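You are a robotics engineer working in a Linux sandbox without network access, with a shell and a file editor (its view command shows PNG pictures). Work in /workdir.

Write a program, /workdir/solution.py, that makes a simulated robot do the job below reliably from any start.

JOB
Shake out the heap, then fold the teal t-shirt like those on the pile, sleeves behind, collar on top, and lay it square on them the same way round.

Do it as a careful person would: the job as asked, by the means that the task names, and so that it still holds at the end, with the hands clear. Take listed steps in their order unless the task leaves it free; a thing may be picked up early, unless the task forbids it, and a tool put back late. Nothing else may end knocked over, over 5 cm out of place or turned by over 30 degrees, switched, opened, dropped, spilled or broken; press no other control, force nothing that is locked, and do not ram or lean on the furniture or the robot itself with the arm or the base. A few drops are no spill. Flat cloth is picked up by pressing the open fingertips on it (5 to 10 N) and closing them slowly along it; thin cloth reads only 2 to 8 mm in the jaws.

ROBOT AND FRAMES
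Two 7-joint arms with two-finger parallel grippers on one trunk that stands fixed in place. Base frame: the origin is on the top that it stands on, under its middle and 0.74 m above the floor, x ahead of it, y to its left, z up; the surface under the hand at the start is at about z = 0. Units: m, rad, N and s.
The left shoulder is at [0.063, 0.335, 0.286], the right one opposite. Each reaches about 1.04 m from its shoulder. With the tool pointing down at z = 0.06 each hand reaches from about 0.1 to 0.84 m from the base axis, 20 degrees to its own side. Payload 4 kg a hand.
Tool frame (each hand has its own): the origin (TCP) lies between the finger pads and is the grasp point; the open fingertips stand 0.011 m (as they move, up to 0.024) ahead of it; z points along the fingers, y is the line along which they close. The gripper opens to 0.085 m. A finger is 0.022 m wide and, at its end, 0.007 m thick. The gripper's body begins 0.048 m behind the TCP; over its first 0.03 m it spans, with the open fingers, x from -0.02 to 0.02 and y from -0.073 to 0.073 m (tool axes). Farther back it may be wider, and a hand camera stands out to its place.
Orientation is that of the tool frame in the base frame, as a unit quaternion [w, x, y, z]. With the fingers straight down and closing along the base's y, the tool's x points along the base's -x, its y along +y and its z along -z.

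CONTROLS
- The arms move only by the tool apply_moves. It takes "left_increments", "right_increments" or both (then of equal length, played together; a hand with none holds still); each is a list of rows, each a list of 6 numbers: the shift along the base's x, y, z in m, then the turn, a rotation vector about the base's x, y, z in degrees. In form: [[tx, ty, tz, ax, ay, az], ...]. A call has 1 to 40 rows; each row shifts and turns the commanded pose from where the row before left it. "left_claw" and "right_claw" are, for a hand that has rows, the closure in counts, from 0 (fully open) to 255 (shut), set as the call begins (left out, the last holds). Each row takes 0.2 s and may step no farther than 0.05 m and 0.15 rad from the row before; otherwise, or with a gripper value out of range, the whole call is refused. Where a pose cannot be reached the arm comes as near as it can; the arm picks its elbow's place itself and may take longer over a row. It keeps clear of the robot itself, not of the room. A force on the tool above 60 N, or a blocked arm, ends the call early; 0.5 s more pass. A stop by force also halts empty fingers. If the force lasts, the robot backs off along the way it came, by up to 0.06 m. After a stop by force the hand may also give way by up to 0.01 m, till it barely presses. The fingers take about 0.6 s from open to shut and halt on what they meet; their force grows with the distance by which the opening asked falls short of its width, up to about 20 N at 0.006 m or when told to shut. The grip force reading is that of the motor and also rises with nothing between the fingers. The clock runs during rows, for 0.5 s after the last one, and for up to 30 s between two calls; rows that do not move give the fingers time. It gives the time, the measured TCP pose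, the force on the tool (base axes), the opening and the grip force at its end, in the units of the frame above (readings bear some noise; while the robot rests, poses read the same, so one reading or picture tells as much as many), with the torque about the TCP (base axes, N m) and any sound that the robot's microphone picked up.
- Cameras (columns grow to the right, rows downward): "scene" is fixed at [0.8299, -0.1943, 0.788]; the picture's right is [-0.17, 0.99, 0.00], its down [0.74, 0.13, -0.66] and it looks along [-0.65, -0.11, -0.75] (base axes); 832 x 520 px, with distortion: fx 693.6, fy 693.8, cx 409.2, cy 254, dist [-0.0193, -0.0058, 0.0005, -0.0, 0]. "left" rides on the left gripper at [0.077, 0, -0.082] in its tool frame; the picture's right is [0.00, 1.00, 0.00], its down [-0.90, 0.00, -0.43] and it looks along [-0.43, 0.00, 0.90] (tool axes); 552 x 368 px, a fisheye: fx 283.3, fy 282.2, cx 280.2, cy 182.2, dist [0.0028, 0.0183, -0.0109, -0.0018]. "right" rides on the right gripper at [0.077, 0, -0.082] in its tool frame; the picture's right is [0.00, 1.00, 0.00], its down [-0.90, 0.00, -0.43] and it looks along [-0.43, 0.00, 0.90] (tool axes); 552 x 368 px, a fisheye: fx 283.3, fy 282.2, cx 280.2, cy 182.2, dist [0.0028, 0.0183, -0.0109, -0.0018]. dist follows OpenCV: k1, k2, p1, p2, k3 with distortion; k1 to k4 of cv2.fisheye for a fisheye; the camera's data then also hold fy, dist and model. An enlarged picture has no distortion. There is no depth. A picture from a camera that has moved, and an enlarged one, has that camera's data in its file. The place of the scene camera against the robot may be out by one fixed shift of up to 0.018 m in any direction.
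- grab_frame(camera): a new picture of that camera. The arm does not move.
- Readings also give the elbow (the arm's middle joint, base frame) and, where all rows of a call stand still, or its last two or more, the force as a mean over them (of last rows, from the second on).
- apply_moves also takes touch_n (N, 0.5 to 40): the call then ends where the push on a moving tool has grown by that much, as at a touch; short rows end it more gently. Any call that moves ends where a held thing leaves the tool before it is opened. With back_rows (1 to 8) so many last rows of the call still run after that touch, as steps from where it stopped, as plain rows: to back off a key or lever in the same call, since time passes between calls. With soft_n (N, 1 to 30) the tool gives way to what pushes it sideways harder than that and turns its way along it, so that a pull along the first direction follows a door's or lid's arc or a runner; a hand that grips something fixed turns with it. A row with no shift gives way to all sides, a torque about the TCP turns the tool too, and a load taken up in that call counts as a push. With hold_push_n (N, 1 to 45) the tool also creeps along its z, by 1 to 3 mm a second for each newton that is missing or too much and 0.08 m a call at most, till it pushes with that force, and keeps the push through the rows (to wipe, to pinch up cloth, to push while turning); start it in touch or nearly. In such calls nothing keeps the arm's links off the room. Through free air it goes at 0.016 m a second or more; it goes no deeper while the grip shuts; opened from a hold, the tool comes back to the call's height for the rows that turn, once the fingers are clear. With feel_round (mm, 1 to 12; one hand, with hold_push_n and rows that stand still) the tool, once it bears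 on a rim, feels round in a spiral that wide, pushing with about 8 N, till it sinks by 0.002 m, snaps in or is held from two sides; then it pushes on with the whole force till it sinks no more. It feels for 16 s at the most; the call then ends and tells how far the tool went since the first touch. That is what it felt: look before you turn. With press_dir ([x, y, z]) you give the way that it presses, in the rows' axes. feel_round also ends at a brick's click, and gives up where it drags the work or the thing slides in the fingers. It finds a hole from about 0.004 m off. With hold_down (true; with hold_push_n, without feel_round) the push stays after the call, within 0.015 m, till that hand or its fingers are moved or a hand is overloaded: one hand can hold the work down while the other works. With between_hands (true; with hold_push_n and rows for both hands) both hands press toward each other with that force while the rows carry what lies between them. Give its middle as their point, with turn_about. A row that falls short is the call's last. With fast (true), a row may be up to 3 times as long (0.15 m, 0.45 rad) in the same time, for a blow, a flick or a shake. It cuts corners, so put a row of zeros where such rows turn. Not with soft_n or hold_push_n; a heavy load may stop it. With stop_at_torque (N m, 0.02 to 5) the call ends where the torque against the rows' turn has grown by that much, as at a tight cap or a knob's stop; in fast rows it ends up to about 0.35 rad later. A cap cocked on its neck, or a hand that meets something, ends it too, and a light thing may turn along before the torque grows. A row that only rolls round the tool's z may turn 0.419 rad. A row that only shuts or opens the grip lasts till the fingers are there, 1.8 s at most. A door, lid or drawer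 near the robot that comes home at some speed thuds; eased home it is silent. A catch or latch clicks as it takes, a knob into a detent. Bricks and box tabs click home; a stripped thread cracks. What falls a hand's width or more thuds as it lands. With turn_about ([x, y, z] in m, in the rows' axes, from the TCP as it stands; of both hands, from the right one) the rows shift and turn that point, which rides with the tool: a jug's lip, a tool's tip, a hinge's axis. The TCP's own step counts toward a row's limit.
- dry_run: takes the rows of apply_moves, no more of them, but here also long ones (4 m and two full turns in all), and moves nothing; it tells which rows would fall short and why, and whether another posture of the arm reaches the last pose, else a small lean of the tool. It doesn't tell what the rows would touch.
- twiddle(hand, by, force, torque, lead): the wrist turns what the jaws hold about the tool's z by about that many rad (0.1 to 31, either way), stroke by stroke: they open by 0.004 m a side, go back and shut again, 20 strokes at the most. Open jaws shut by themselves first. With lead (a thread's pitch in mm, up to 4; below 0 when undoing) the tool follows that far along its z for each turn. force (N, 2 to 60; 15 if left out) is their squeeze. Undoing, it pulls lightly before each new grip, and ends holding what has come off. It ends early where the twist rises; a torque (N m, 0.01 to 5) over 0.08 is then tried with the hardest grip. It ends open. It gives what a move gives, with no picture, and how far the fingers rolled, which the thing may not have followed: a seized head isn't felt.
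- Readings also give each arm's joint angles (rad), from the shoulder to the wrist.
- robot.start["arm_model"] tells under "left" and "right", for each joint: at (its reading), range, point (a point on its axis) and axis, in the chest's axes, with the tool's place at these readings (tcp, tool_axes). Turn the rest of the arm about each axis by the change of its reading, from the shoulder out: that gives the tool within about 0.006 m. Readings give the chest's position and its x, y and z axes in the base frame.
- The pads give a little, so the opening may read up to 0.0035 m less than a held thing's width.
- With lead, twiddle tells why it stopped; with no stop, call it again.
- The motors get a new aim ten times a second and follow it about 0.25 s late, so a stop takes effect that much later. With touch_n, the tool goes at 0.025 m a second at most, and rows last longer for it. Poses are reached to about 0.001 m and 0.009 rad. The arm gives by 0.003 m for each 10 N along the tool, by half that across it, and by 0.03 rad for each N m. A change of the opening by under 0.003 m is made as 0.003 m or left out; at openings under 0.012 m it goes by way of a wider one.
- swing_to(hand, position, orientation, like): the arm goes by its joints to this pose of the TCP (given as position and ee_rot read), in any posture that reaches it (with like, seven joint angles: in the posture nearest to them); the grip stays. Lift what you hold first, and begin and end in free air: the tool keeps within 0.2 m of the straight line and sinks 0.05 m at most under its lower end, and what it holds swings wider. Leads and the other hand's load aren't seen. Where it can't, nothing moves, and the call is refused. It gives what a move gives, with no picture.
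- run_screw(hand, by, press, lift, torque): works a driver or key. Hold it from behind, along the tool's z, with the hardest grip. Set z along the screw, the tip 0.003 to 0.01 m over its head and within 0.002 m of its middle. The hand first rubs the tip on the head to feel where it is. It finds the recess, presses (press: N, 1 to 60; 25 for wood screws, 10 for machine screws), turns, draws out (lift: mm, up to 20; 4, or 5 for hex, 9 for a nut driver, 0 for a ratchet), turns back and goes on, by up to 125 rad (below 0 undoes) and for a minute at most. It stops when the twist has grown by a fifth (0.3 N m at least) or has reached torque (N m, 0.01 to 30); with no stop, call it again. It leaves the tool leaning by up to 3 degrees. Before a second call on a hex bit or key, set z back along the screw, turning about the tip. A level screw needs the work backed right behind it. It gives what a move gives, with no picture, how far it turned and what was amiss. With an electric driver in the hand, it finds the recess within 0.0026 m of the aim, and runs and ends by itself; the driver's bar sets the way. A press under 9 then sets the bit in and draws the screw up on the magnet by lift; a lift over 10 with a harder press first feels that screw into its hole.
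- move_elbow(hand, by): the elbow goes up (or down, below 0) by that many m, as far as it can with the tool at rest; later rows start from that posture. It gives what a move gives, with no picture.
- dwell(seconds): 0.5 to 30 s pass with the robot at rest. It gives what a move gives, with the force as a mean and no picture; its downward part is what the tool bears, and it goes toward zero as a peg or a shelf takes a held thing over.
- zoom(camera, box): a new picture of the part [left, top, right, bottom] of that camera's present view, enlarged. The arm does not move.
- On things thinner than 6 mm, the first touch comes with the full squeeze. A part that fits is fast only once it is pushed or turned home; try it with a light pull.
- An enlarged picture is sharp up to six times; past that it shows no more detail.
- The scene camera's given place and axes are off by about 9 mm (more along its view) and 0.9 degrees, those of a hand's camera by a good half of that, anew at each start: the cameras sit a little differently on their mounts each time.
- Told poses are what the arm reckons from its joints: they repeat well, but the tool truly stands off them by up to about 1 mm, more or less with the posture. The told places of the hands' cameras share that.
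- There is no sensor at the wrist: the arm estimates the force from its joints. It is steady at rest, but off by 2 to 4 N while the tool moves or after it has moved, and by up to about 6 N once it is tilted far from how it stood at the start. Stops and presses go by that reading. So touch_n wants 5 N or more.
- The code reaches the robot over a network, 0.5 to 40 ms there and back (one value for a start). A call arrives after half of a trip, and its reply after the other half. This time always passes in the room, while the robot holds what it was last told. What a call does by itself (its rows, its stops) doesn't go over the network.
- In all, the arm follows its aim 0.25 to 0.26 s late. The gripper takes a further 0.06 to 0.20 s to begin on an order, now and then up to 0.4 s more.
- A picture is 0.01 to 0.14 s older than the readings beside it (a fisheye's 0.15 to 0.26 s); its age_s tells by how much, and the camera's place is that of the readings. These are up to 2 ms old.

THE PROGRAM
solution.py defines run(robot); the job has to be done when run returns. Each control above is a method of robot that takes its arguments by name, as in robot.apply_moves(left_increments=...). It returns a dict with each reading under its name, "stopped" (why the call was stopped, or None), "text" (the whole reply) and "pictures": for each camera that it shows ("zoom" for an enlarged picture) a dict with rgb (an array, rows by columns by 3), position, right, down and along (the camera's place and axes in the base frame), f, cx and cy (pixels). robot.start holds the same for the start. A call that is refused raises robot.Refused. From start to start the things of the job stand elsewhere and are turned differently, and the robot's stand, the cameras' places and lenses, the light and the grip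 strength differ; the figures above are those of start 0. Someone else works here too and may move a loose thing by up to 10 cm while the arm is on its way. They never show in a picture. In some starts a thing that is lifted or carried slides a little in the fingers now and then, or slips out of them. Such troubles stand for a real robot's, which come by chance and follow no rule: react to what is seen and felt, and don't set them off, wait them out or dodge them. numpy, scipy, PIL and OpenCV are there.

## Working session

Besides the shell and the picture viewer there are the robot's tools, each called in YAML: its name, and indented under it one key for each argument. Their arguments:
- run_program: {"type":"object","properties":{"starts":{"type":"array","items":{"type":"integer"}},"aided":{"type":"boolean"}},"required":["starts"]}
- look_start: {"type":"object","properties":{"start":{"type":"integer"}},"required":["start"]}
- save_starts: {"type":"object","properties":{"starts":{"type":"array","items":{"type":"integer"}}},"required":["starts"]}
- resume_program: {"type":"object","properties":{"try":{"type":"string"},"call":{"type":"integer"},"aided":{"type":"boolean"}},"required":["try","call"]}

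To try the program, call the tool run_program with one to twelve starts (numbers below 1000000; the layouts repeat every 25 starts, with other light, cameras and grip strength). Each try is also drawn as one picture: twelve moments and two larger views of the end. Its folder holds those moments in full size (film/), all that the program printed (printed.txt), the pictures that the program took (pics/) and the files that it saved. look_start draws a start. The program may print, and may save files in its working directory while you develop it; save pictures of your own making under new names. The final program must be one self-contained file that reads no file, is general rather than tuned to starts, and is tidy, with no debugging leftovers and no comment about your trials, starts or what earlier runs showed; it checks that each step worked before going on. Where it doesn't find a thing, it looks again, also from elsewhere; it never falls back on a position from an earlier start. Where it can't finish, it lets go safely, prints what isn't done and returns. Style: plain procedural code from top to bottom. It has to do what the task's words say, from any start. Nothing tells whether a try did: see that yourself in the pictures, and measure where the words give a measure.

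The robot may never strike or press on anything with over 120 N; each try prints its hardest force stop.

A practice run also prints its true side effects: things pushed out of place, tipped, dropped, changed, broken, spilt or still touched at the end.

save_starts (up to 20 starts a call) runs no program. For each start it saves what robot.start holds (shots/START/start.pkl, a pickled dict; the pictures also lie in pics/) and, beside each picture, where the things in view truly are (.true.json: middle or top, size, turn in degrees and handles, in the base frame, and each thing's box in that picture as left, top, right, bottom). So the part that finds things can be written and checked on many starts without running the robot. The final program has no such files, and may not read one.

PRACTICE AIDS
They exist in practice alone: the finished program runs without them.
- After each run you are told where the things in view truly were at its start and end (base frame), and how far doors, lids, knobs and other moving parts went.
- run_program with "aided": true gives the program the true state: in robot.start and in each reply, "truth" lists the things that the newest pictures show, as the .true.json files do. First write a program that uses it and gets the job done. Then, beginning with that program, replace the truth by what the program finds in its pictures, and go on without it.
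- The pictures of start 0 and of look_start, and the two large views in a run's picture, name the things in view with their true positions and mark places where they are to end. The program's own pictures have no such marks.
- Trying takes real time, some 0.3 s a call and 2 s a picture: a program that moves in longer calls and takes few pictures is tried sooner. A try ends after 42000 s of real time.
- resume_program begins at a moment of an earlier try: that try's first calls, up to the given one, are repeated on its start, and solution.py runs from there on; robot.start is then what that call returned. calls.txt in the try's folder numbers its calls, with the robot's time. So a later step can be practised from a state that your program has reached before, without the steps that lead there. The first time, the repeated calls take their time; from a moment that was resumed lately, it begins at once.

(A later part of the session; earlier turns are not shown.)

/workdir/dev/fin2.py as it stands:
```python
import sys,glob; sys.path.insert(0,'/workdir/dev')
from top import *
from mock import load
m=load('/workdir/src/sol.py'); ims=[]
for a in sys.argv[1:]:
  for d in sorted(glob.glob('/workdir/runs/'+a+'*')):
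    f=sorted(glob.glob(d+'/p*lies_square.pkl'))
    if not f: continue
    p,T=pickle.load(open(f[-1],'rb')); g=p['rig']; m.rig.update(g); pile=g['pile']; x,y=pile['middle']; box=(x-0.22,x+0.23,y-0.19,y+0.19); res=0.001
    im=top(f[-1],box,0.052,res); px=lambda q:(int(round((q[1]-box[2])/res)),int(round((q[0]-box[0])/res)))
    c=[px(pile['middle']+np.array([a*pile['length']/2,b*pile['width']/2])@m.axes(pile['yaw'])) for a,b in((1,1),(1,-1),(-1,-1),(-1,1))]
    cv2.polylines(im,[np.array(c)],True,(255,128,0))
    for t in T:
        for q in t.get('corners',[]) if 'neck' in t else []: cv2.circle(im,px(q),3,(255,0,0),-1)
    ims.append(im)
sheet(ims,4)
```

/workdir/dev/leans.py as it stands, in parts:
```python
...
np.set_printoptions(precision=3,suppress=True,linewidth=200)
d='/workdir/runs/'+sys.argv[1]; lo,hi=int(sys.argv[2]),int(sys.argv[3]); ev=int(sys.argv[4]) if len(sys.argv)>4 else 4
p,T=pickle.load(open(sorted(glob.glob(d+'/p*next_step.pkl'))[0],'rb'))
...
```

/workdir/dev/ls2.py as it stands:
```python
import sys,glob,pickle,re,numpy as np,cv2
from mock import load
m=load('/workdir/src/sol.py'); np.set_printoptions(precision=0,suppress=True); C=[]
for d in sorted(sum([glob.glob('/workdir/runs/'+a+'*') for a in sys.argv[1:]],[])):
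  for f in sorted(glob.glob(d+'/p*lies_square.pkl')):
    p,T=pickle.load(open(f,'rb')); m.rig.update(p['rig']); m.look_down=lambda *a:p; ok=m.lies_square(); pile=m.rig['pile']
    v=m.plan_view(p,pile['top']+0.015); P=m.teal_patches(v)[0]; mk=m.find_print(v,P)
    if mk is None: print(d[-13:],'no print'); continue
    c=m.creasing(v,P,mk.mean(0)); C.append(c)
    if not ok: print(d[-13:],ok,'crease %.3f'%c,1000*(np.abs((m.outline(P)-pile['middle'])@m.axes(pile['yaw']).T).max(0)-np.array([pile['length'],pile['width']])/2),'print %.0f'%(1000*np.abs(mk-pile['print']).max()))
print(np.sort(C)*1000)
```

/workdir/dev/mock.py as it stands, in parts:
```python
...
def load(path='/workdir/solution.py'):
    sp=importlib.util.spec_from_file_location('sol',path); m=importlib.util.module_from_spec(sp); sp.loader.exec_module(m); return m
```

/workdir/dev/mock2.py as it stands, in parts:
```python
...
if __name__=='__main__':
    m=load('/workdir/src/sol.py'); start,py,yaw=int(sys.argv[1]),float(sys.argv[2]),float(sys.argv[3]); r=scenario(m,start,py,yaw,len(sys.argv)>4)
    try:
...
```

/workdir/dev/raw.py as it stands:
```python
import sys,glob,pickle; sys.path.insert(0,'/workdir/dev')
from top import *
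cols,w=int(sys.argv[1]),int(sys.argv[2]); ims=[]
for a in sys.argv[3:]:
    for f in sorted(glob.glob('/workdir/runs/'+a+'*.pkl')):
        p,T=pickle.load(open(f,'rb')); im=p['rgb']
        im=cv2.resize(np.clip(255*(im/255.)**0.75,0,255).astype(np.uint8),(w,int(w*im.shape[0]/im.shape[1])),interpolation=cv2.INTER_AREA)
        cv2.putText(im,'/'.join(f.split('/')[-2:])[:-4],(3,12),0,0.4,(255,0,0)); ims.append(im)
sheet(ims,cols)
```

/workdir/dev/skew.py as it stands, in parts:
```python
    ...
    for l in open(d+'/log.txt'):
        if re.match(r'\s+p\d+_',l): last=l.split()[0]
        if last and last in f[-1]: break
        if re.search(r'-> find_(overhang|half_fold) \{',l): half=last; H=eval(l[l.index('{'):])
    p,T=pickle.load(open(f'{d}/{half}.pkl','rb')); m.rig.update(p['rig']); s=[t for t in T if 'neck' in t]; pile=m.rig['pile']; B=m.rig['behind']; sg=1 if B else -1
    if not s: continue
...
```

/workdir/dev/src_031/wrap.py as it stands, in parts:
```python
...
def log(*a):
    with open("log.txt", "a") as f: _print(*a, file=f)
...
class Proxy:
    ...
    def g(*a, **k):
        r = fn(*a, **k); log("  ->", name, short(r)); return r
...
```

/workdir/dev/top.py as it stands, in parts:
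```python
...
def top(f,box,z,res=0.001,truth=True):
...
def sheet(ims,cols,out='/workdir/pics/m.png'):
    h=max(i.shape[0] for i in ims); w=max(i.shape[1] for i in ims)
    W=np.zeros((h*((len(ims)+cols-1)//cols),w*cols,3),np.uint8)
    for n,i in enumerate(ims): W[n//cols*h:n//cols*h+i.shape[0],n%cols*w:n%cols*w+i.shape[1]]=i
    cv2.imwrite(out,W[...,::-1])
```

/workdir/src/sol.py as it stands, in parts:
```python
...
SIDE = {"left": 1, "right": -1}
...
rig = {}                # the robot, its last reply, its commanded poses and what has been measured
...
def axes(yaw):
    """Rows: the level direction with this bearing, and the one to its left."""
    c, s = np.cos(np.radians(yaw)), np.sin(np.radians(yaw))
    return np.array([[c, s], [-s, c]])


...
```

run_program:
  starts: [1402,1403,1406,1418,1427,1428,1431,1443,1452,1453,1456,1468]
  aided: true

```text
start 1402: the program ran to its end; ended at 219 s after 115 calls; force stops 0; side effects: none; picture: runs/032_start1402/film.png
truly, at the start (base frame, m): teal t-shirt middle [-0.188, 0.038, 0.041], its own corners (two of the hem, then the upper outer ends) [[-0.246, -0.038, 0.009], [-0.198, 0.06, 0.001], [-0.173, -0.099, 0.008], [-0.287, 0.03, 0.001]], the middle of its top edge [-0.088, 0.089, 0.004], 12% lying open
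truly, at the end (base frame, m): teal t-shirt middle [-0.519, -0.266, 0.051], its own corners (two of the hem, then the upper outer ends) [[-0.414, -0.324, 0.051], [-0.473, -0.397, 0.049], [-0.455, -0.285, 0.044], [-0.515, -0.338, 0.047]], the middle of its top edge [-0.375, -0.402, 0.042], 30% lying open; folded teal t-shirt middle [-0.508, -0.271, 0.029], turned -135.0 degrees; folded teal t-shirt middle [-0.493, -0.281, 0.009], turned -137.0 degrees
The shirt lies folded on the pile.

start 1403: the program ran to its end; ended at 226 s after 117 calls; force stops 0; side effects: none; picture: runs/032_start1403/film.png
truly, at the start (base frame, m): teal t-shirt middle [-0.188, 0.038, 0.041], its own corners (two of the hem, then the upper outer ends) [[-0.246, -0.038, 0.009], [-0.198, 0.06, 0.001], [-0.173, -0.099, 0.008], [-0.287, 0.03, 0.001]], the middle of its top edge [-0.088, 0.089, 0.004], 12% lying open
truly, at the end (base frame, m): teal t-shirt middle [-0.546, -0.282, 0.051], its own corners (two of the hem, then the upper outer ends) [[-0.384, -0.334, 0.041], [-0.492, -0.405, 0.042], [-0.494, -0.295, 0.045], [-0.524, -0.341, 0.048]], the middle of its top edge [-0.406, -0.408, 0.042], 30% lying open; folded teal t-shirt middle [-0.526, -0.289, 0.029], turned -132.0 degrees; folded teal t-shirt middle [-0.51, -0.295, 0.009], turned -135.0 degrees
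The shirt lies folded on the pile.

start 1406: the program ran to its end; ended at 219 s after 116 calls; force stops 0; side effects: none; picture: runs/032_start1406/film.png
truly, at the start (base frame, m): teal t-shirt middle [-0.188, 0.038, 0.041], its own corners (two of the hem, then the upper outer ends) [[-0.246, -0.038, 0.009], [-0.198, 0.06, 0.001], [-0.173, -0.099, 0.008], [-0.287, 0.03, 0.001]], the middle of its top edge [-0.088, 0.089, 0.004], 12% lying open
truly, at the end (base frame, m): teal t-shirt middle [-0.508, -0.263, 0.051], its own corners (two of the hem, then the upper outer ends) [[-0.388, -0.309, 0.05], [-0.466, -0.394, 0.049], [-0.428, -0.311, 0.04], [-0.505, -0.307, 0.058]], the middle of its top edge [-0.358, -0.377, 0.041], 31% lying open; folded teal t-shirt middle [-0.499, -0.269, 0.029], turned -134.0 degrees; folded teal t-shirt middle [-0.484, -0.278, 0.009], turned -137.0 degrees
The shirt lies folded on the pile.

start 1418: the program ran to its end; ended at 208 s after 116 calls; force stops 0; side effects: none; picture: runs/032_start1418/film.png
truly, at the start (base frame, m): teal t-shirt middle [-0.188, 0.038, 0.041], its own corners (two of the hem, then the upper outer ends) [[-0.246, -0.038, 0.009], [-0.198, 0.06, 0.001], [-0.173, -0.099, 0.008], [-0.287, 0.03, 0.001]], the middle of its top edge [-0.088, 0.089, 0.004], 12% lying open
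truly, at the end (base frame, m): teal t-shirt middle [-0.514, -0.257, 0.051], its own corners (two of the hem, then the upper outer ends) [[-0.41, -0.31, 0.043], [-0.453, -0.389, 0.047], [-0.451, -0.272, 0.04], [-0.471, -0.305, 0.054]], the middle of its top edge [-0.376, -0.397, 0.041], 31% lying open; folded teal t-shirt middle [-0.503, -0.267, 0.029], turned -133.0 degrees; folded teal t-shirt middle [-0.487, -0.275, 0.009], turned -136.0 degrees
The shirt lies folded on the pile.

start 1427: the program ran to its end; ended at 220 s after 117 calls; force stops 0; side effects: none; picture: runs/032_start1427/film.png
truly, at the start (base frame, m): teal t-shirt middle [-0.188, 0.038, 0.041], its own corners (two of the hem, then the upper outer ends) [[-0.246, -0.038, 0.009], [-0.198, 0.06, 0.001], [-0.173, -0.099, 0.008], [-0.287, 0.03, 0.001]], the middle of its top edge [-0.088, 0.089, 0.004], 12% lying open
truly, at the end (base frame, m): teal t-shirt middle [-0.512, -0.269, 0.051], its own corners (two of the hem, then the upper outer ends) [[-0.371, -0.318, 0.052], [-0.464, -0.418, 0.057], [-0.43, -0.316, 0.041], [-0.521, -0.317, 0.047]], the middle of its top edge [-0.366, -0.38, 0.041], 30% lying open; folded teal t-shirt middle [-0.508, -0.271, 0.029], turned -135.0 degrees; folded teal t-shirt middle [-0.493, -0.281, 0.009], turned -137.0 degrees
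The shirt lies folded on the pile.

start 1428: the program ran to its end; ended at 219 s after 115 calls; force stops 0; side effects: none; picture: runs/032_start1428/film.png
truly, at the start (base frame, m): teal t-shirt middle [-0.188, 0.038, 0.041], its own corners (two of the hem, then the upper outer ends) [[-0.246, -0.038, 0.009], [-0.198, 0.06, 0.001], [-0.173, -0.099, 0.008], [-0.287, 0.03, 0.001]], the middle of its top edge [-0.088, 0.089, 0.004], 12% lying open
truly, at the end (base frame, m): teal t-shirt middle [-0.533, -0.285, 0.051], its own corners (two of the hem, then the upper outer ends) [[-0.432, -0.334, 0.045], [-0.494, -0.426, 0.05], [-0.452, -0.315, 0.04], [-0.528, -0.346, 0.044]], the middle of its top edge [-0.385, -0.413, 0.042], 30% lying open; folded teal t-shirt middle [-0.526, -0.289, 0.029], turned -133.0 degrees; folded teal t-shirt middle [-0.51, -0.295, 0.009], turned -135.0 degrees
The shirt lies folded on the pile.

start 1431: the program ran to its end; ended at 226 s after 116 calls; force stops 0; side effects: none; picture: runs/032_start1431/film.png
truly, at the start (base frame, m): teal t-shirt middle [-0.188, 0.038, 0.041], its own corners (two of the hem, then the upper outer ends) [[-0.246, -0.038, 0.009], [-0.198, 0.06, 0.001], [-0.173, -0.099, 0.008], [-0.287, 0.03, 0.001]], the middle of its top edge [-0.088, 0.089, 0.004], 12% lying open
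truly, at the end (base frame, m): teal t-shirt middle [-0.512, -0.259, 0.052], its own corners (two of the hem, then the upper outer ends) [[-0.383, -0.335, 0.041], [-0.454, -0.402, 0.047], [-0.46, -0.279, 0.04], [-0.499, -0.304, 0.054]], the middle of its top edge [-0.371, -0.383, 0.044], 29% lying open; folded teal t-shirt middle [-0.499, -0.269, 0.029], turned -134.0 degrees; folded teal t-shirt middle [-0.484, -0.278, 0.009], turned -137.0 degrees
The shirt lies folded on the pile.

start 1443: the program ran to its end; ended at 227 s after 116 calls; force stops 0; side effects: none; picture: runs/032_start1443/film.png
truly, at the start (base frame, m): teal t-shirt middle [-0.188, 0.038, 0.041], its own corners (two of the hem, then the upper outer ends) [[-0.246, -0.038, 0.009], [-0.198, 0.06, 0.001], [-0.173, -0.099, 0.008], [-0.287, 0.03, 0.001]], the middle of its top edge [-0.088, 0.089, 0.004], 12% lying open
truly, at the end (base frame, m): teal t-shirt middle [-0.52, -0.259, 0.052], its own corners (two of the hem, then the upper outer ends) [[-0.409, -0.325, 0.045], [-0.468, -0.37, 0.041], [-0.484, -0.275, 0.04], [-0.507, -0.331, 0.047]], the middle of its top edge [-0.368, -0.393, 0.046], 30% lying open; folded teal t-shirt middle [-0.503, -0.267, 0.029], turned -133.0 degrees; folded teal t-shirt middle [-0.487, -0.275, 0.009], turned -136.0 degrees
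The shirt lies folded on the pile.

start 1452: the program ran to its end; ended at 218 s after 117 calls; force stops 0; side effects: none; picture: runs/032_start1452/film.png
truly, at the start (base frame, m): teal t-shirt middle [-0.188, 0.038, 0.041], its own corners (two of the hem, then the upper outer ends) [[-0.246, -0.038, 0.009], [-0.198, 0.06, 0.001], [-0.173, -0.099, 0.008], [-0.287, 0.03, 0.001]], the middle of its top edge [-0.088, 0.089, 0.004], 12% lying open
truly, at the end (base frame, m): teal t-shirt middle [-0.52, -0.261, 0.051], its own corners (two of the hem, then the upper outer ends) [[-0.372, -0.313, 0.041], [-0.457, -0.373, 0.043], [-0.462, -0.269, 0.04], [-0.503, -0.332, 0.049]], the middle of its top edge [-0.385, -0.401, 0.041], 30% lying open; folded teal t-shirt middle [-0.508, -0.271, 0.029], turned -135.0 degrees; folded teal t-shirt middle [-0.493, -0.281, 0.009], turned -137.0 degrees
The shirt lies folded on the pile.

start 1453: the program ran to its end; ended at 227 s after 117 calls; force stops 0; side effects: none; picture: runs/032_start1453/film.png
truly, at the start (base frame, m): teal t-shirt middle [-0.188, 0.038, 0.041], its own corners (two of the hem, then the upper outer ends) [[-0.246, -0.038, 0.009], [-0.198, 0.06, 0.001], [-0.173, -0.099, 0.008], [-0.287, 0.03, 0.001]], the middle of its top edge [-0.088, 0.089, 0.004], 12% lying open
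truly, at the end (base frame, m): teal t-shirt middle [-0.537, -0.281, 0.051], its own corners (two of the hem, then the upper outer ends) [[-0.388, -0.333, 0.041], [-0.453, -0.404, 0.041], [-0.482, -0.306, 0.04], [-0.492, -0.319, 0.056]], the middle of its top edge [-0.406, -0.418, 0.045], 29% lying open; folded teal t-shirt middle [-0.527, -0.291, 0.029], turned -132.0 degrees; folded teal t-shirt middle [-0.51, -0.296, 0.009], turned -134.0 degrees
The shirt lies folded on the pile.

start 1456: the program ran to its end; ended at 217 s after 117 calls; force stops 0; side effects: none; picture: runs/032_start1456/film.png
truly, at the start (base frame, m): teal t-shirt middle [-0.188, 0.038, 0.041], its own corners (two of the hem, then the upper outer ends) [[-0.246, -0.038, 0.009], [-0.198, 0.06, 0.001], [-0.173, -0.099, 0.008], [-0.287, 0.03, 0.001]], the middle of its top edge [-0.088, 0.089, 0.004], 12% lying open
truly, at the end (base frame, m): teal t-shirt middle [-0.511, -0.258, 0.051], its own corners (two of the hem, then the upper outer ends) [[-0.398, -0.317, 0.042], [-0.463, -0.379, 0.044], [-0.437, -0.265, 0.04], [-0.48, -0.302, 0.057]], the middle of its top edge [-0.375, -0.404, 0.041], 30% lying open; folded teal t-shirt middle [-0.499, -0.269, 0.029], turned -134.0 degrees; folded teal t-shirt middle [-0.484, -0.278, 0.009], turned -137.0 degrees
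The shirt lies folded on the pile.

start 1468: the program ran to its end; ended at 222 s after 116 calls; force stops 0; side effects: none; picture: runs/032_start1468/film.png
truly, at the start (base frame, m): teal t-shirt middle [-0.188, 0.038, 0.041], its own corners (two of the hem, then the upper outer ends) [[-0.246, -0.038, 0.009], [-0.198, 0.06, 0.001], [-0.173, -0.099, 0.008], [-0.287, 0.03, 0.001]], the middle of its top edge [-0.088, 0.089, 0.004], 12% lying open
truly, at the end (base frame, m): teal t-shirt middle [-0.512, -0.259, 0.051], its own corners (two of the hem, then the upper outer ends) [[-0.409, -0.307, 0.045], [-0.469, -0.389, 0.047], [-0.452, -0.277, 0.04], [-0.498, -0.337, 0.05]], the middle of its top edge [-0.361, -0.391, 0.042], 31% lying open; folded teal t-shirt middle [-0.501, -0.265, 0.029], turned -133.0 degrees; folded teal t-shirt middle [-0.485, -0.272, 0.009], turned -136.0 degrees
The shirt lies folded on the pile.
```

```bash
cd /workdir/dev; python skew.py 032; python ls2.py 032; grep -h "PRINT\|!!" ../runs/032*/log.txt | cut -c1-150 | sort | uniq -c | sort -rn | head; python fin2.py 032
```

```text
1402 B half 159 153 yaw -25 | fold held  -2 far   0 | collar   6  13 turn   0 | side F   1  -1 C  -9  10 | rim fold  5 col 23 held 10 far 15
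1403 B half 131 147 yaw  11 | fold held  -6 far -20 | collar  23  36 turn   7 | side F  -3  12 C   3  20 | rim fold 13 col  2 held 12 far 20
1406 B half 172 151 yaw -32 | fold held   1 far -33 | collar  12   6 turn -52 | side F   1   5 C  -2   8 | rim fold  8 col 29 held 15 far 14
1418 B half 161 136 yaw -28 | fold held   0 far   2 | collar  12  16 turn -10 | side F   2  -3 C  -4  10 | rim fold  8 col 18 held 13 far 10
1427 B half 132 131 yaw -18 | fold held  -5 far -12 | collar  24   3 turn -62 | side F   0 -10 C   6  11 | rim fold  0 col 21 held 20 far 14
1428 B half 158 138 yaw -30 | fold held   2 far -51 | collar   7   3 turn -29 | side F  -2  16 C  -5  10 | rim fold  5 col 21 held 17 far 20
1431 B half 136 134 yaw   9 | fold held  -5 far -18 | collar  19  29 turn -19 | side F   0  -8 C   1  14 | rim fold  5 col  6 held 13 far 18
1443 B half 142 143 yaw  13 | fold held   0 far   0 | collar   9  26 turn  -4 | side F  -7  -7 C   0   2 | rim fold 21 col 12 held 12 far 16
1452 B half 141 152 yaw -27 | fold held   4 far  13 | collar  19  16 turn   0 | side F  -3 -22 C   0   5 | rim fold 18 col 12 held 13 far 11
1453 B half 128 124 yaw  73 | fold held  -3 far   4 | collar  30  14 turn -19 | side F  -1 -11 C   7   9 | rim fold 11 col 10 held 14 far  9
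1456 B half 158 126 yaw -22 | fold held   0 far   4 | collar  10  11 turn  -2 | side F   0 -12 C  -5   7 | rim fold 13 col 18 held 10 far 12
1468 B half 165 152 yaw -23 | fold held  11 far -17 | collar   7  10 turn -23 | side F   5 -11 C  -1  10 | rim fold 12 col 24 held 14 far 17
032 B mean half 149 141 yaw  -8 | fold held   0 far -10 | collar  15  15 turn -18 | side F   0  -4 C   0  10 | rim fold 10 col 16 held 13 far 14
[18. 19. 19. 20. 20. 21. 22. 25. 42. 45. 53. 53.]
     12 PRINT The shirt lies folded on the pile.
```

View /workdir/pics/m.png

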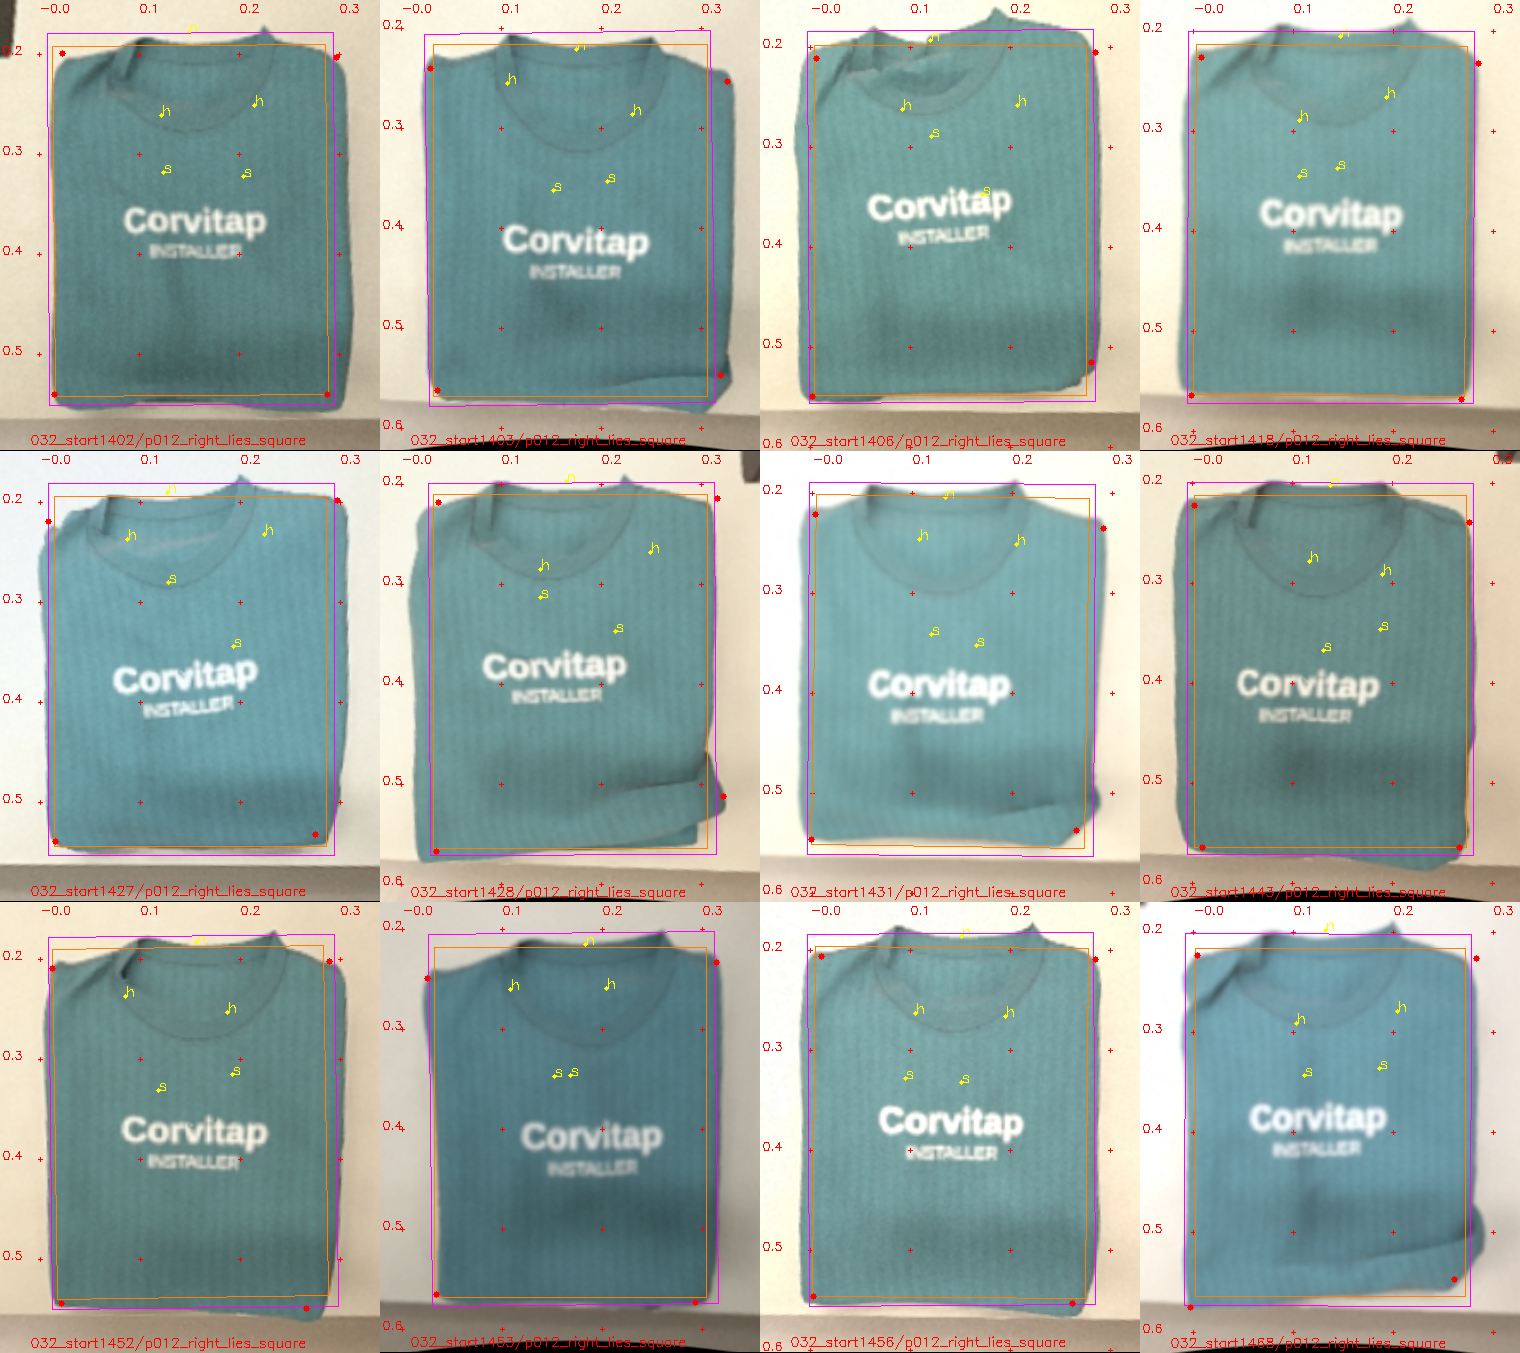

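```bash
cd /workdir/dev; cat > half2.py <<'EOF'
import sys,glob,re; sys.path.insert(0,'/workdir/dev')
from top import *
from mock import load
m=load('/workdir/src/sol.py'); ims=[]
for a in sys.argv[1:]:
  for d in sorted(glob.glob('/workdir/runs/'+a+'*')):
    last=half=None
    for l in open(d+'/log.txt'):
        if re.match(r'\s+p\d+_',l): last=l.split()[0]
        if re.search(r'-> find_(overhang|half_fold) \{',l): half=last; H=eval(l[l.index('{'):])
    if not half: continue
    f=f'{d}/{half}.pkl'; p,T=pickle.load(open(f,'rb')); g=p['rig']; m.rig.update(g); pile=g['pile']; x,y=H['fold']; box=(x-0.4,x+0.06,y-0.35,y+0.33); res=0.00135
    im=top(f,box,0.02 if g['behind'] else 0.005,res); px=lambda q:(int(round((q[1]-box[2])/res)),int(round((q[0]-box[0])/res)))
    sign=m.SIDE[g['lead']]; side=(pile['width']+0.01)/2; hem=0.652-H['length']-0.2*sign*H['skew']
    for ff in (-0.025,0.012-min(hem,H['length']-0.04)):
        q=np.array(H['fold'])+np.array([ff,sign*side])@m.axes(H['yaw']); cv2.line(im,px(q+0.03*m.axes(H['yaw'])[1]),px(q-0.03*m.axes(H['yaw'])[1]),(255,128,0),2)
    ims.append(im)
sheet(ims,3)
EOF
python half2.py 032; cat leans.py
```

```text
import sys,glob,pickle; sys.path[:0]=['/workdir/src','/workdir/dev']
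from sol import *
np.set_printoptions(precision=3,suppress=True,linewidth=200)
d='/workdir/runs/'+sys.argv[1]; lo,hi=int(sys.argv[2]),int(sys.argv[3]); ev=int(sys.argv[4]) if len(sys.argv)>4 else 4
p,T=pickle.load(open(sorted(glob.glob(d+'/p*next_step.pkl'))[0],'rb'))
rig.update(work=np.eye(3),origin=np.zeros(3)); rig.update(p.get('rig',{})); rig['aim']={}
f=open(d+'/trace.pkl','rb'); n=0
while n<hi:
    name,k,r=pickle.load(f); n+=1
    if n>=lo and name=='apply_moves':
        N=len(k.get('left_increments') or k.get('right_increments'))
        for i in range(N):
            for h in HANDS:
                if h+'_increments' in k:
                    row=np.reshape(k[h+'_increments'][i],(2,3))@rig['work']; a,b=rig['aim'][h]; rig['aim'][h]=a+row[0],turn(np.radians(row[1]))@b
            if N>1 and (N-1-i)%ev==0:
                print(n,i,*[f"| {where(h)[:3]} yaw {where(h)[3]:4.0f} toX {np.degrees(np.arcsin(rig['aim'][h][1][0,2])):3.0f} toY {np.degrees(np.arcsin(rig['aim'][h][1][1,2])):3.0f}" for h in HANDS])
    if 'left_position' in r: rig['reply']=r; read_aims()
```

View /workdir/pics/m.png

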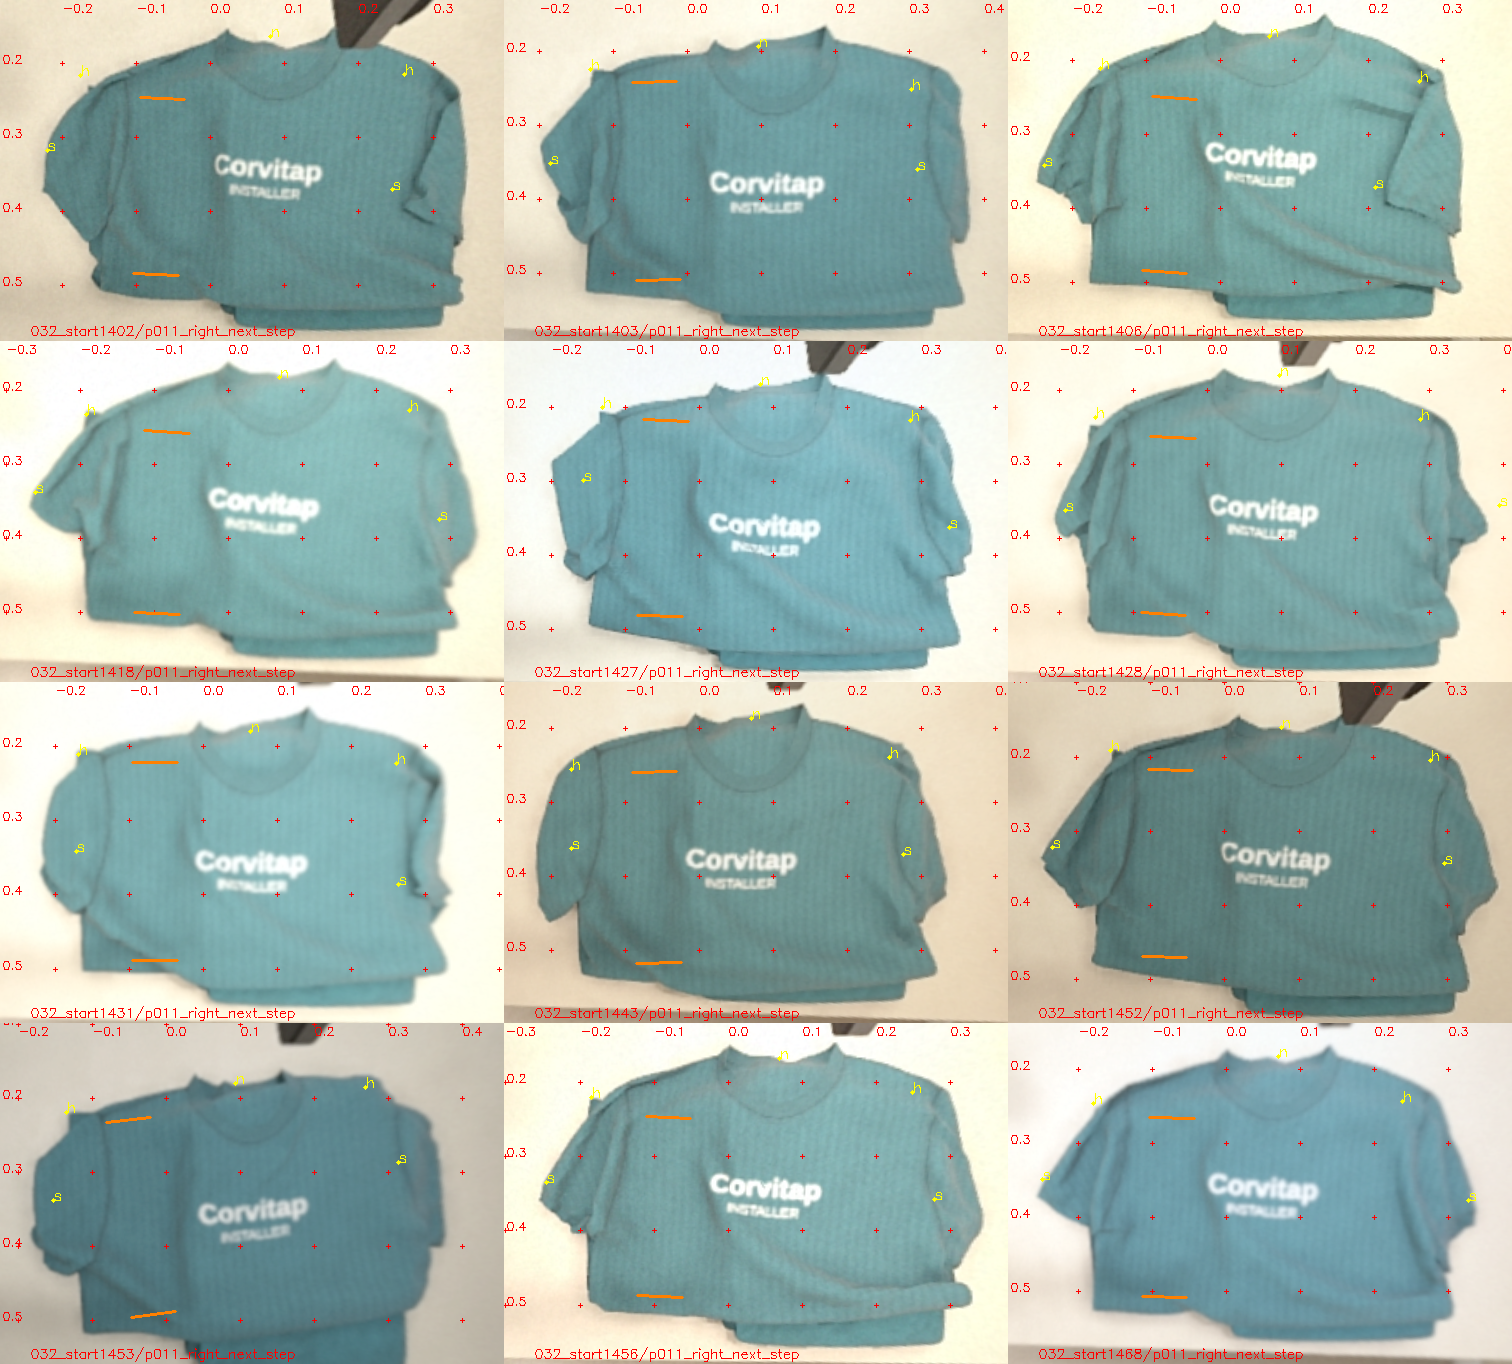

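```bash
cd /workdir/dev; grep -n "fold_onto_pile" ../runs/032_start1428/log.txt | cut -c1-60 | tr '\n' ';' | cut -c1-1500; echo; python leans.py 032_start1428 102 109 3; grep "fold_onto_pile" ../runs/028_start1001/log.txt | cut -c1-50 | tr '\n' ';'| cut -c1-1500; grep -h "find_overhang" ../runs/032*/log.txt
```

```text
107:[3040s t=179.1 c92]  pinch<fold_onto_pile | l [ 0.503 -0;108:[3080s t=181.0 c93]  pinch<fold_onto_pile | l [ 0.503 -0;109:[3127s t=182.1 c94]  pinch<fold_onto_pile | l [ 0.503 -0;110:[3177s t=183.3 c95]  pinch<fold_onto_pile | l [ 0.502 -0;111:[3229s t=184.5 c96]  pinch<fold_onto_pile | l [ 0.502 -0;112:[3280s t=185.8 c97]  pinch<fold_onto_pile | l [ 0.502 -0;113:[3351s t=187.5 c98]  pinch<fold_onto_pile | l [ 0.502 -0;114:[3538s t=193.0 c99]  pinch<fold_onto_pile | l [ 0.502 -0;115:[3562s t=193.8 c100]  pinch<fold_onto_pile | l [ 0.502 -;116:[3597s t=194.7 c101]  pinch<fold_onto_pile | l [ 0.502 -;117:[3710s t=198.7 c102]  fold_onto_pile<next_step | l [0.53;118:[3761s t=200.7 c103] dwell wait<fold_onto_pile | l [0.53;119:[3850s t=203.4 c104]  fold_onto_pile<next_step | l [0.52;120:[3943s t=206.6 c105]  fold_onto_pile<next_step | l [0.54;121:[4017s t=208.9 c106]  set_jaws<fold_onto_pile | l [0.541;122:[4041s t=210.1 c107]  fold_onto_pile<next_step | l [0.54;124:[4076s t=211.7 c109]  let_go<fold_onto_pile | l [0.542 0;

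102 2 | [ 0.502 -0.024  0.16 ] yaw   -3 toX   0 toY   2 | [ 0.263 -0.009  0.162] yaw  -10 toX   1 toY   0
102 5 | [ 0.502 -0.027  0.297] yaw   -3 toX   1 toY   7 | [ 0.263 -0.012  0.299] yaw  -13 toX   2 toY   1
102 8 | [ 0.502 -0.048  0.436] yaw   -3 toX   4 toY  18 | [ 0.263 -0.034  0.438] yaw  -13 toX   6 toY   2
102 11 | [ 0.512 -0.002  0.519] yaw   -2 toX   6 toY  34 | [0.273 0.008 0.52 ] yaw  -12 toX  10 toY   4
102 14 | [0.533 0.117 0.52 ] yaw    0 toX   8 toY  49 | [0.293 0.12  0.521] yaw  -10 toX  12 toY   7
104 0 | [0.533 0.13  0.508] yaw   -0 toX   8 toY  49 | [0.294 0.132 0.509] yaw  -10 toX  11 toY   7
104 3 | [0.533 0.2   0.434] yaw   -0 toX   7 toY  53 | [0.294 0.202 0.435] yaw  -10 toX   6 toY   4
104 6 | [0.533 0.283 0.377] yaw   -0 toX   8 toY  63 | [0.294 0.285 0.378] yaw  -10 toX   4 toY   5
104 9 | [0.533 0.356 0.336] yaw   -0 toX   8 toY  78 | [0.294 0.357 0.337] yaw  -10 toX   6 toY   8
105 0 | [0.533 0.349 0.319] yaw    0 toX   8 toY  75 | [0.295 0.35  0.32 ] yaw  -10 toX   5 toY   6
105 3 | [0.536 0.275 0.247] yaw    0 toX   7 toY  53 | [0.298 0.275 0.248] yaw   -7 toX   2 toY   3
105 6 | [0.539 0.194 0.177] yaw    0 toX   6 toY  35 | [0.301 0.195 0.178] yaw   -4 toX   1 toY   1
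105 9 | [0.542 0.114 0.107] yaw    0 toX   5 toY  19 | [0.304 0.115 0.108] yaw   -1 toX   0 toY   0
105 12 | [0.543 0.046 0.05 ] yaw    0 toX   7 toY   5 | [0.305 0.048 0.051] yaw   -0 toX   0 toY  -0
107 2 | [0.544 0.013 0.072] yaw   -0 toX   2 toY   3 | [0.304 0.011 0.067] yaw   -0 toX   0 toY   0
109 1 | [0.543 0.01  0.149] yaw    0 toX   2 toY   4 | [0.304 0.011 0.15 ] yaw   -0 toX   0 toY  -0
[2154s t=149.5 c79]  pinch<fold_onto_pile | l [ 0.;[2162s t=153.4 c81]  pinch<fold_onto_pile | l [ 0.;[2190s t=154.8 c82]  pinch<fold_onto_pile | l [ 0.;[2227s t=156.1 c83]  pinch<fold_onto_pile | l [ 0.;[2272s t=157.3 c84]  pinch<fold_onto_pile | l [ 0.;[2321s t=158.6 c85]  pinch<fold_onto_pile | l [ 0.;[2506s t=164.2 c86]  pinch<fold_onto_pile | l [ 0.;[2562s t=165.8 c88]  pinch<fold_onto_pile | l [ 0.;[2738s t=171.3 c89]  fold_onto_pile<next_step | l ;[2810s t=173.3 c90] dwell wait<fold_onto_pile | l ;[2940s t=176.8 c91]  fold_onto_pile<next_step | l ;[3073s t=180.0 c92]  fold_onto_pile<next_step | l ;[3169s t=182.1 c93]  set_jaws<fold_onto_pile | l [;[3220s t=183.4 c94]  fold_onto_pile<next_step | l ;[3272s t=185.4 c96]  let_go<fold_onto_pile | l [0.;
  -> find_overhang {'fold': [0.5146, 0.0661], 'yaw': -2.1151, 'skew': 0, 'length': 0.3775}
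  -> find_overhang {'fold': [0.5314, 0.1026], 'yaw': 1.0979, 'skew': 0, 'length': 0.3478}
  -> find_overhang {'fold': [0.5196, 0.0639], 'yaw': -3.3191, 'skew': 0, 'length': 0.3792}
  -> find_overhang {'fold': [0.5339, 0.0424], 'yaw': -3.2287, 'skew': 0, 'length': 0.3694}
  -> find_overhang {'fold': [0.5114, 0.0866], 'yaw': -1.8201, 'skew': 0, 'length': 0.3509}
  -> find_overhang {'fold': [0.5342, 0.0818], 'yaw': -2.9622, 'skew': 0, 'length': 0.3762}
  -> find_overhang {'fold': [0.5132, 0.076], 'yaw': 0.0149, 'skew': 0, 'length': 0.3447}
  -> find_overhang {'fold': [0.5379, 0.0869], 'yaw': 1.3715, 'skew': 0, 'length': 0.3576}
  -> find_overhang {'fold': [0.4994, 0.0578], 'yaw': -1.8934, 'skew': 0, 'length': 0.3624}
  -> find_overhang {'fold': [0.4988, 0.1261], 'yaw': 7.328, 'skew': 0, 'length': 0.3421}
  -> find_overhang {'fold': [0.5199, 0.048], 'yaw': -2.6788, 'skew': 0, 'length': 0.3729}
  -> find_overhang {'fold': [0.5384, 0.0555], 'yaw': -2.3343, 'skew': 0, 'length': 0.373}
```

```bash
cd /workdir; ls runs/032_start1428/film; sed -n 95,112p runs/032_start1428/calls.txt | cut -c1-150; cat src/x4.py | head -31
```

```text
00_0s.png
01_22s.png
02_36s.png
03_56s.png
04_72s.png
05_90s.png
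06_109s.png
07_121s.png
08_145s.png
09_174s.png
10_195s.png
11_219s.png
95 183.3 s apply_moves
96 184.5 s apply_moves
97 185.8 s apply_moves
98 187.5 s apply_moves
99 193.0 s apply_moves
100 193.8 s apply_moves
101 194.7 s apply_moves
102 198.7 s apply_moves
103 200.7 s dwell
104 203.4 s apply_moves
105 206.6 s apply_moves
106 208.9 s apply_moves
107 210.1 s apply_moves
108 210.8 s apply_moves
109 211.7 s apply_moves
110 214.5 s apply_moves
111 215.5 s dwell
112 215.6 s grab_frame
def experiment(robot):
    global move, find_shoulders, find_overhang, find_half_fold, pick_up, lies_square
    D["limit"] = 250
    k = D["start"] // 25 % 2; lay = D["start"] % 25
    _move, _sh, _ov, _hf, _pick, _sq = move, find_shoulders, find_overhang, find_half_fold, pick_up, lies_square
    seen = {}
    def count(name):
        seen[name] = seen.get(name, 0) + 1
        return seen[name]
    if lay in (2, 3, 6, 18):
        j = (2, 3, 6, 18).index(lay)
        P.update(aside=[0, -0.5][k], dx=0.012, dxl=[0, 0.012][j // 2], twist=[20, 0][j % 2])
    log("P", P)
    def move(ways, speed=0.45, gaps=None):
        _move(ways, speed, gaps)
        who = inspect.stack(0)[1].function
        if who in ("fold_in_half", "fold_onto_pile"): snap(who + str(count(who)), "right", *(["left"] if who == "fold_in_half" else []))
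    def find_shoulders(*a):
        r = _sh(*a)
        if r is None: raise Stop()
        return r
    def checked(f):
        def g(*a):
            r = f(*a)
            if not r: raise Stop()
            if abs(r["length"] - rig["pile"]["length"] - EASE) > 0.019: log("BLIND"); P["slack"] = 0.06
            return r
        return g
    find_overhang, find_half_fold = checked(_ov), checked(_hf)
    def lies_square(): _sq(); return True
    _run(robot)
```

View /workdir/runs/032_start1428/film.png

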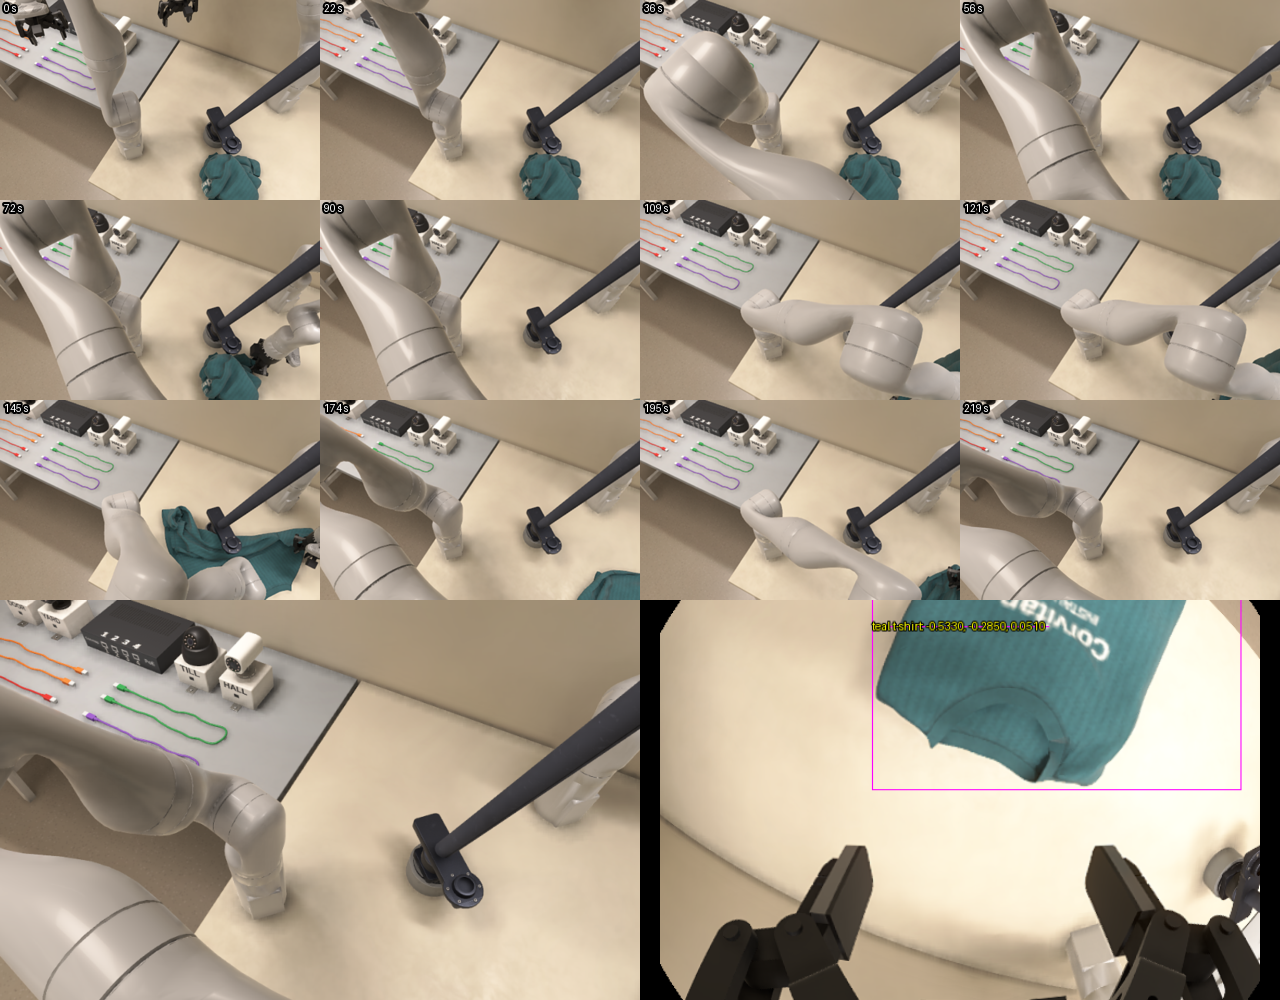

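```bash
cd /workdir/dev; ls ../runs/024_start693 ../runs/025_start793 | grep onto; python raw.py 5 380 '024_start693/p*fold_onto_pile' '024_start693/p*lies_square' '024_start731/p*fold_onto_pile' '024_start731/p*lies_square' '024_start706/p*fold_onto_pile' '024_start706/p*lies_square' '024_start678/p*fold_onto_pile' '024_start678/p*lies_square' '024_start727/p*fold_onto_pile' '024_start727/p*lies_square'
```

```text
p020_right_fold_onto_pile1.pkl
p021_right_fold_onto_pile2.pkl
p022_right_fold_onto_pile3.pkl
p023_right_fold_onto_pile4.pkl
p020_right_fold_onto_pile1.pkl
p021_right_fold_onto_pile2.pkl
p022_right_fold_onto_pile3.pkl
p023_right_fold_onto_pile4.pkl
```

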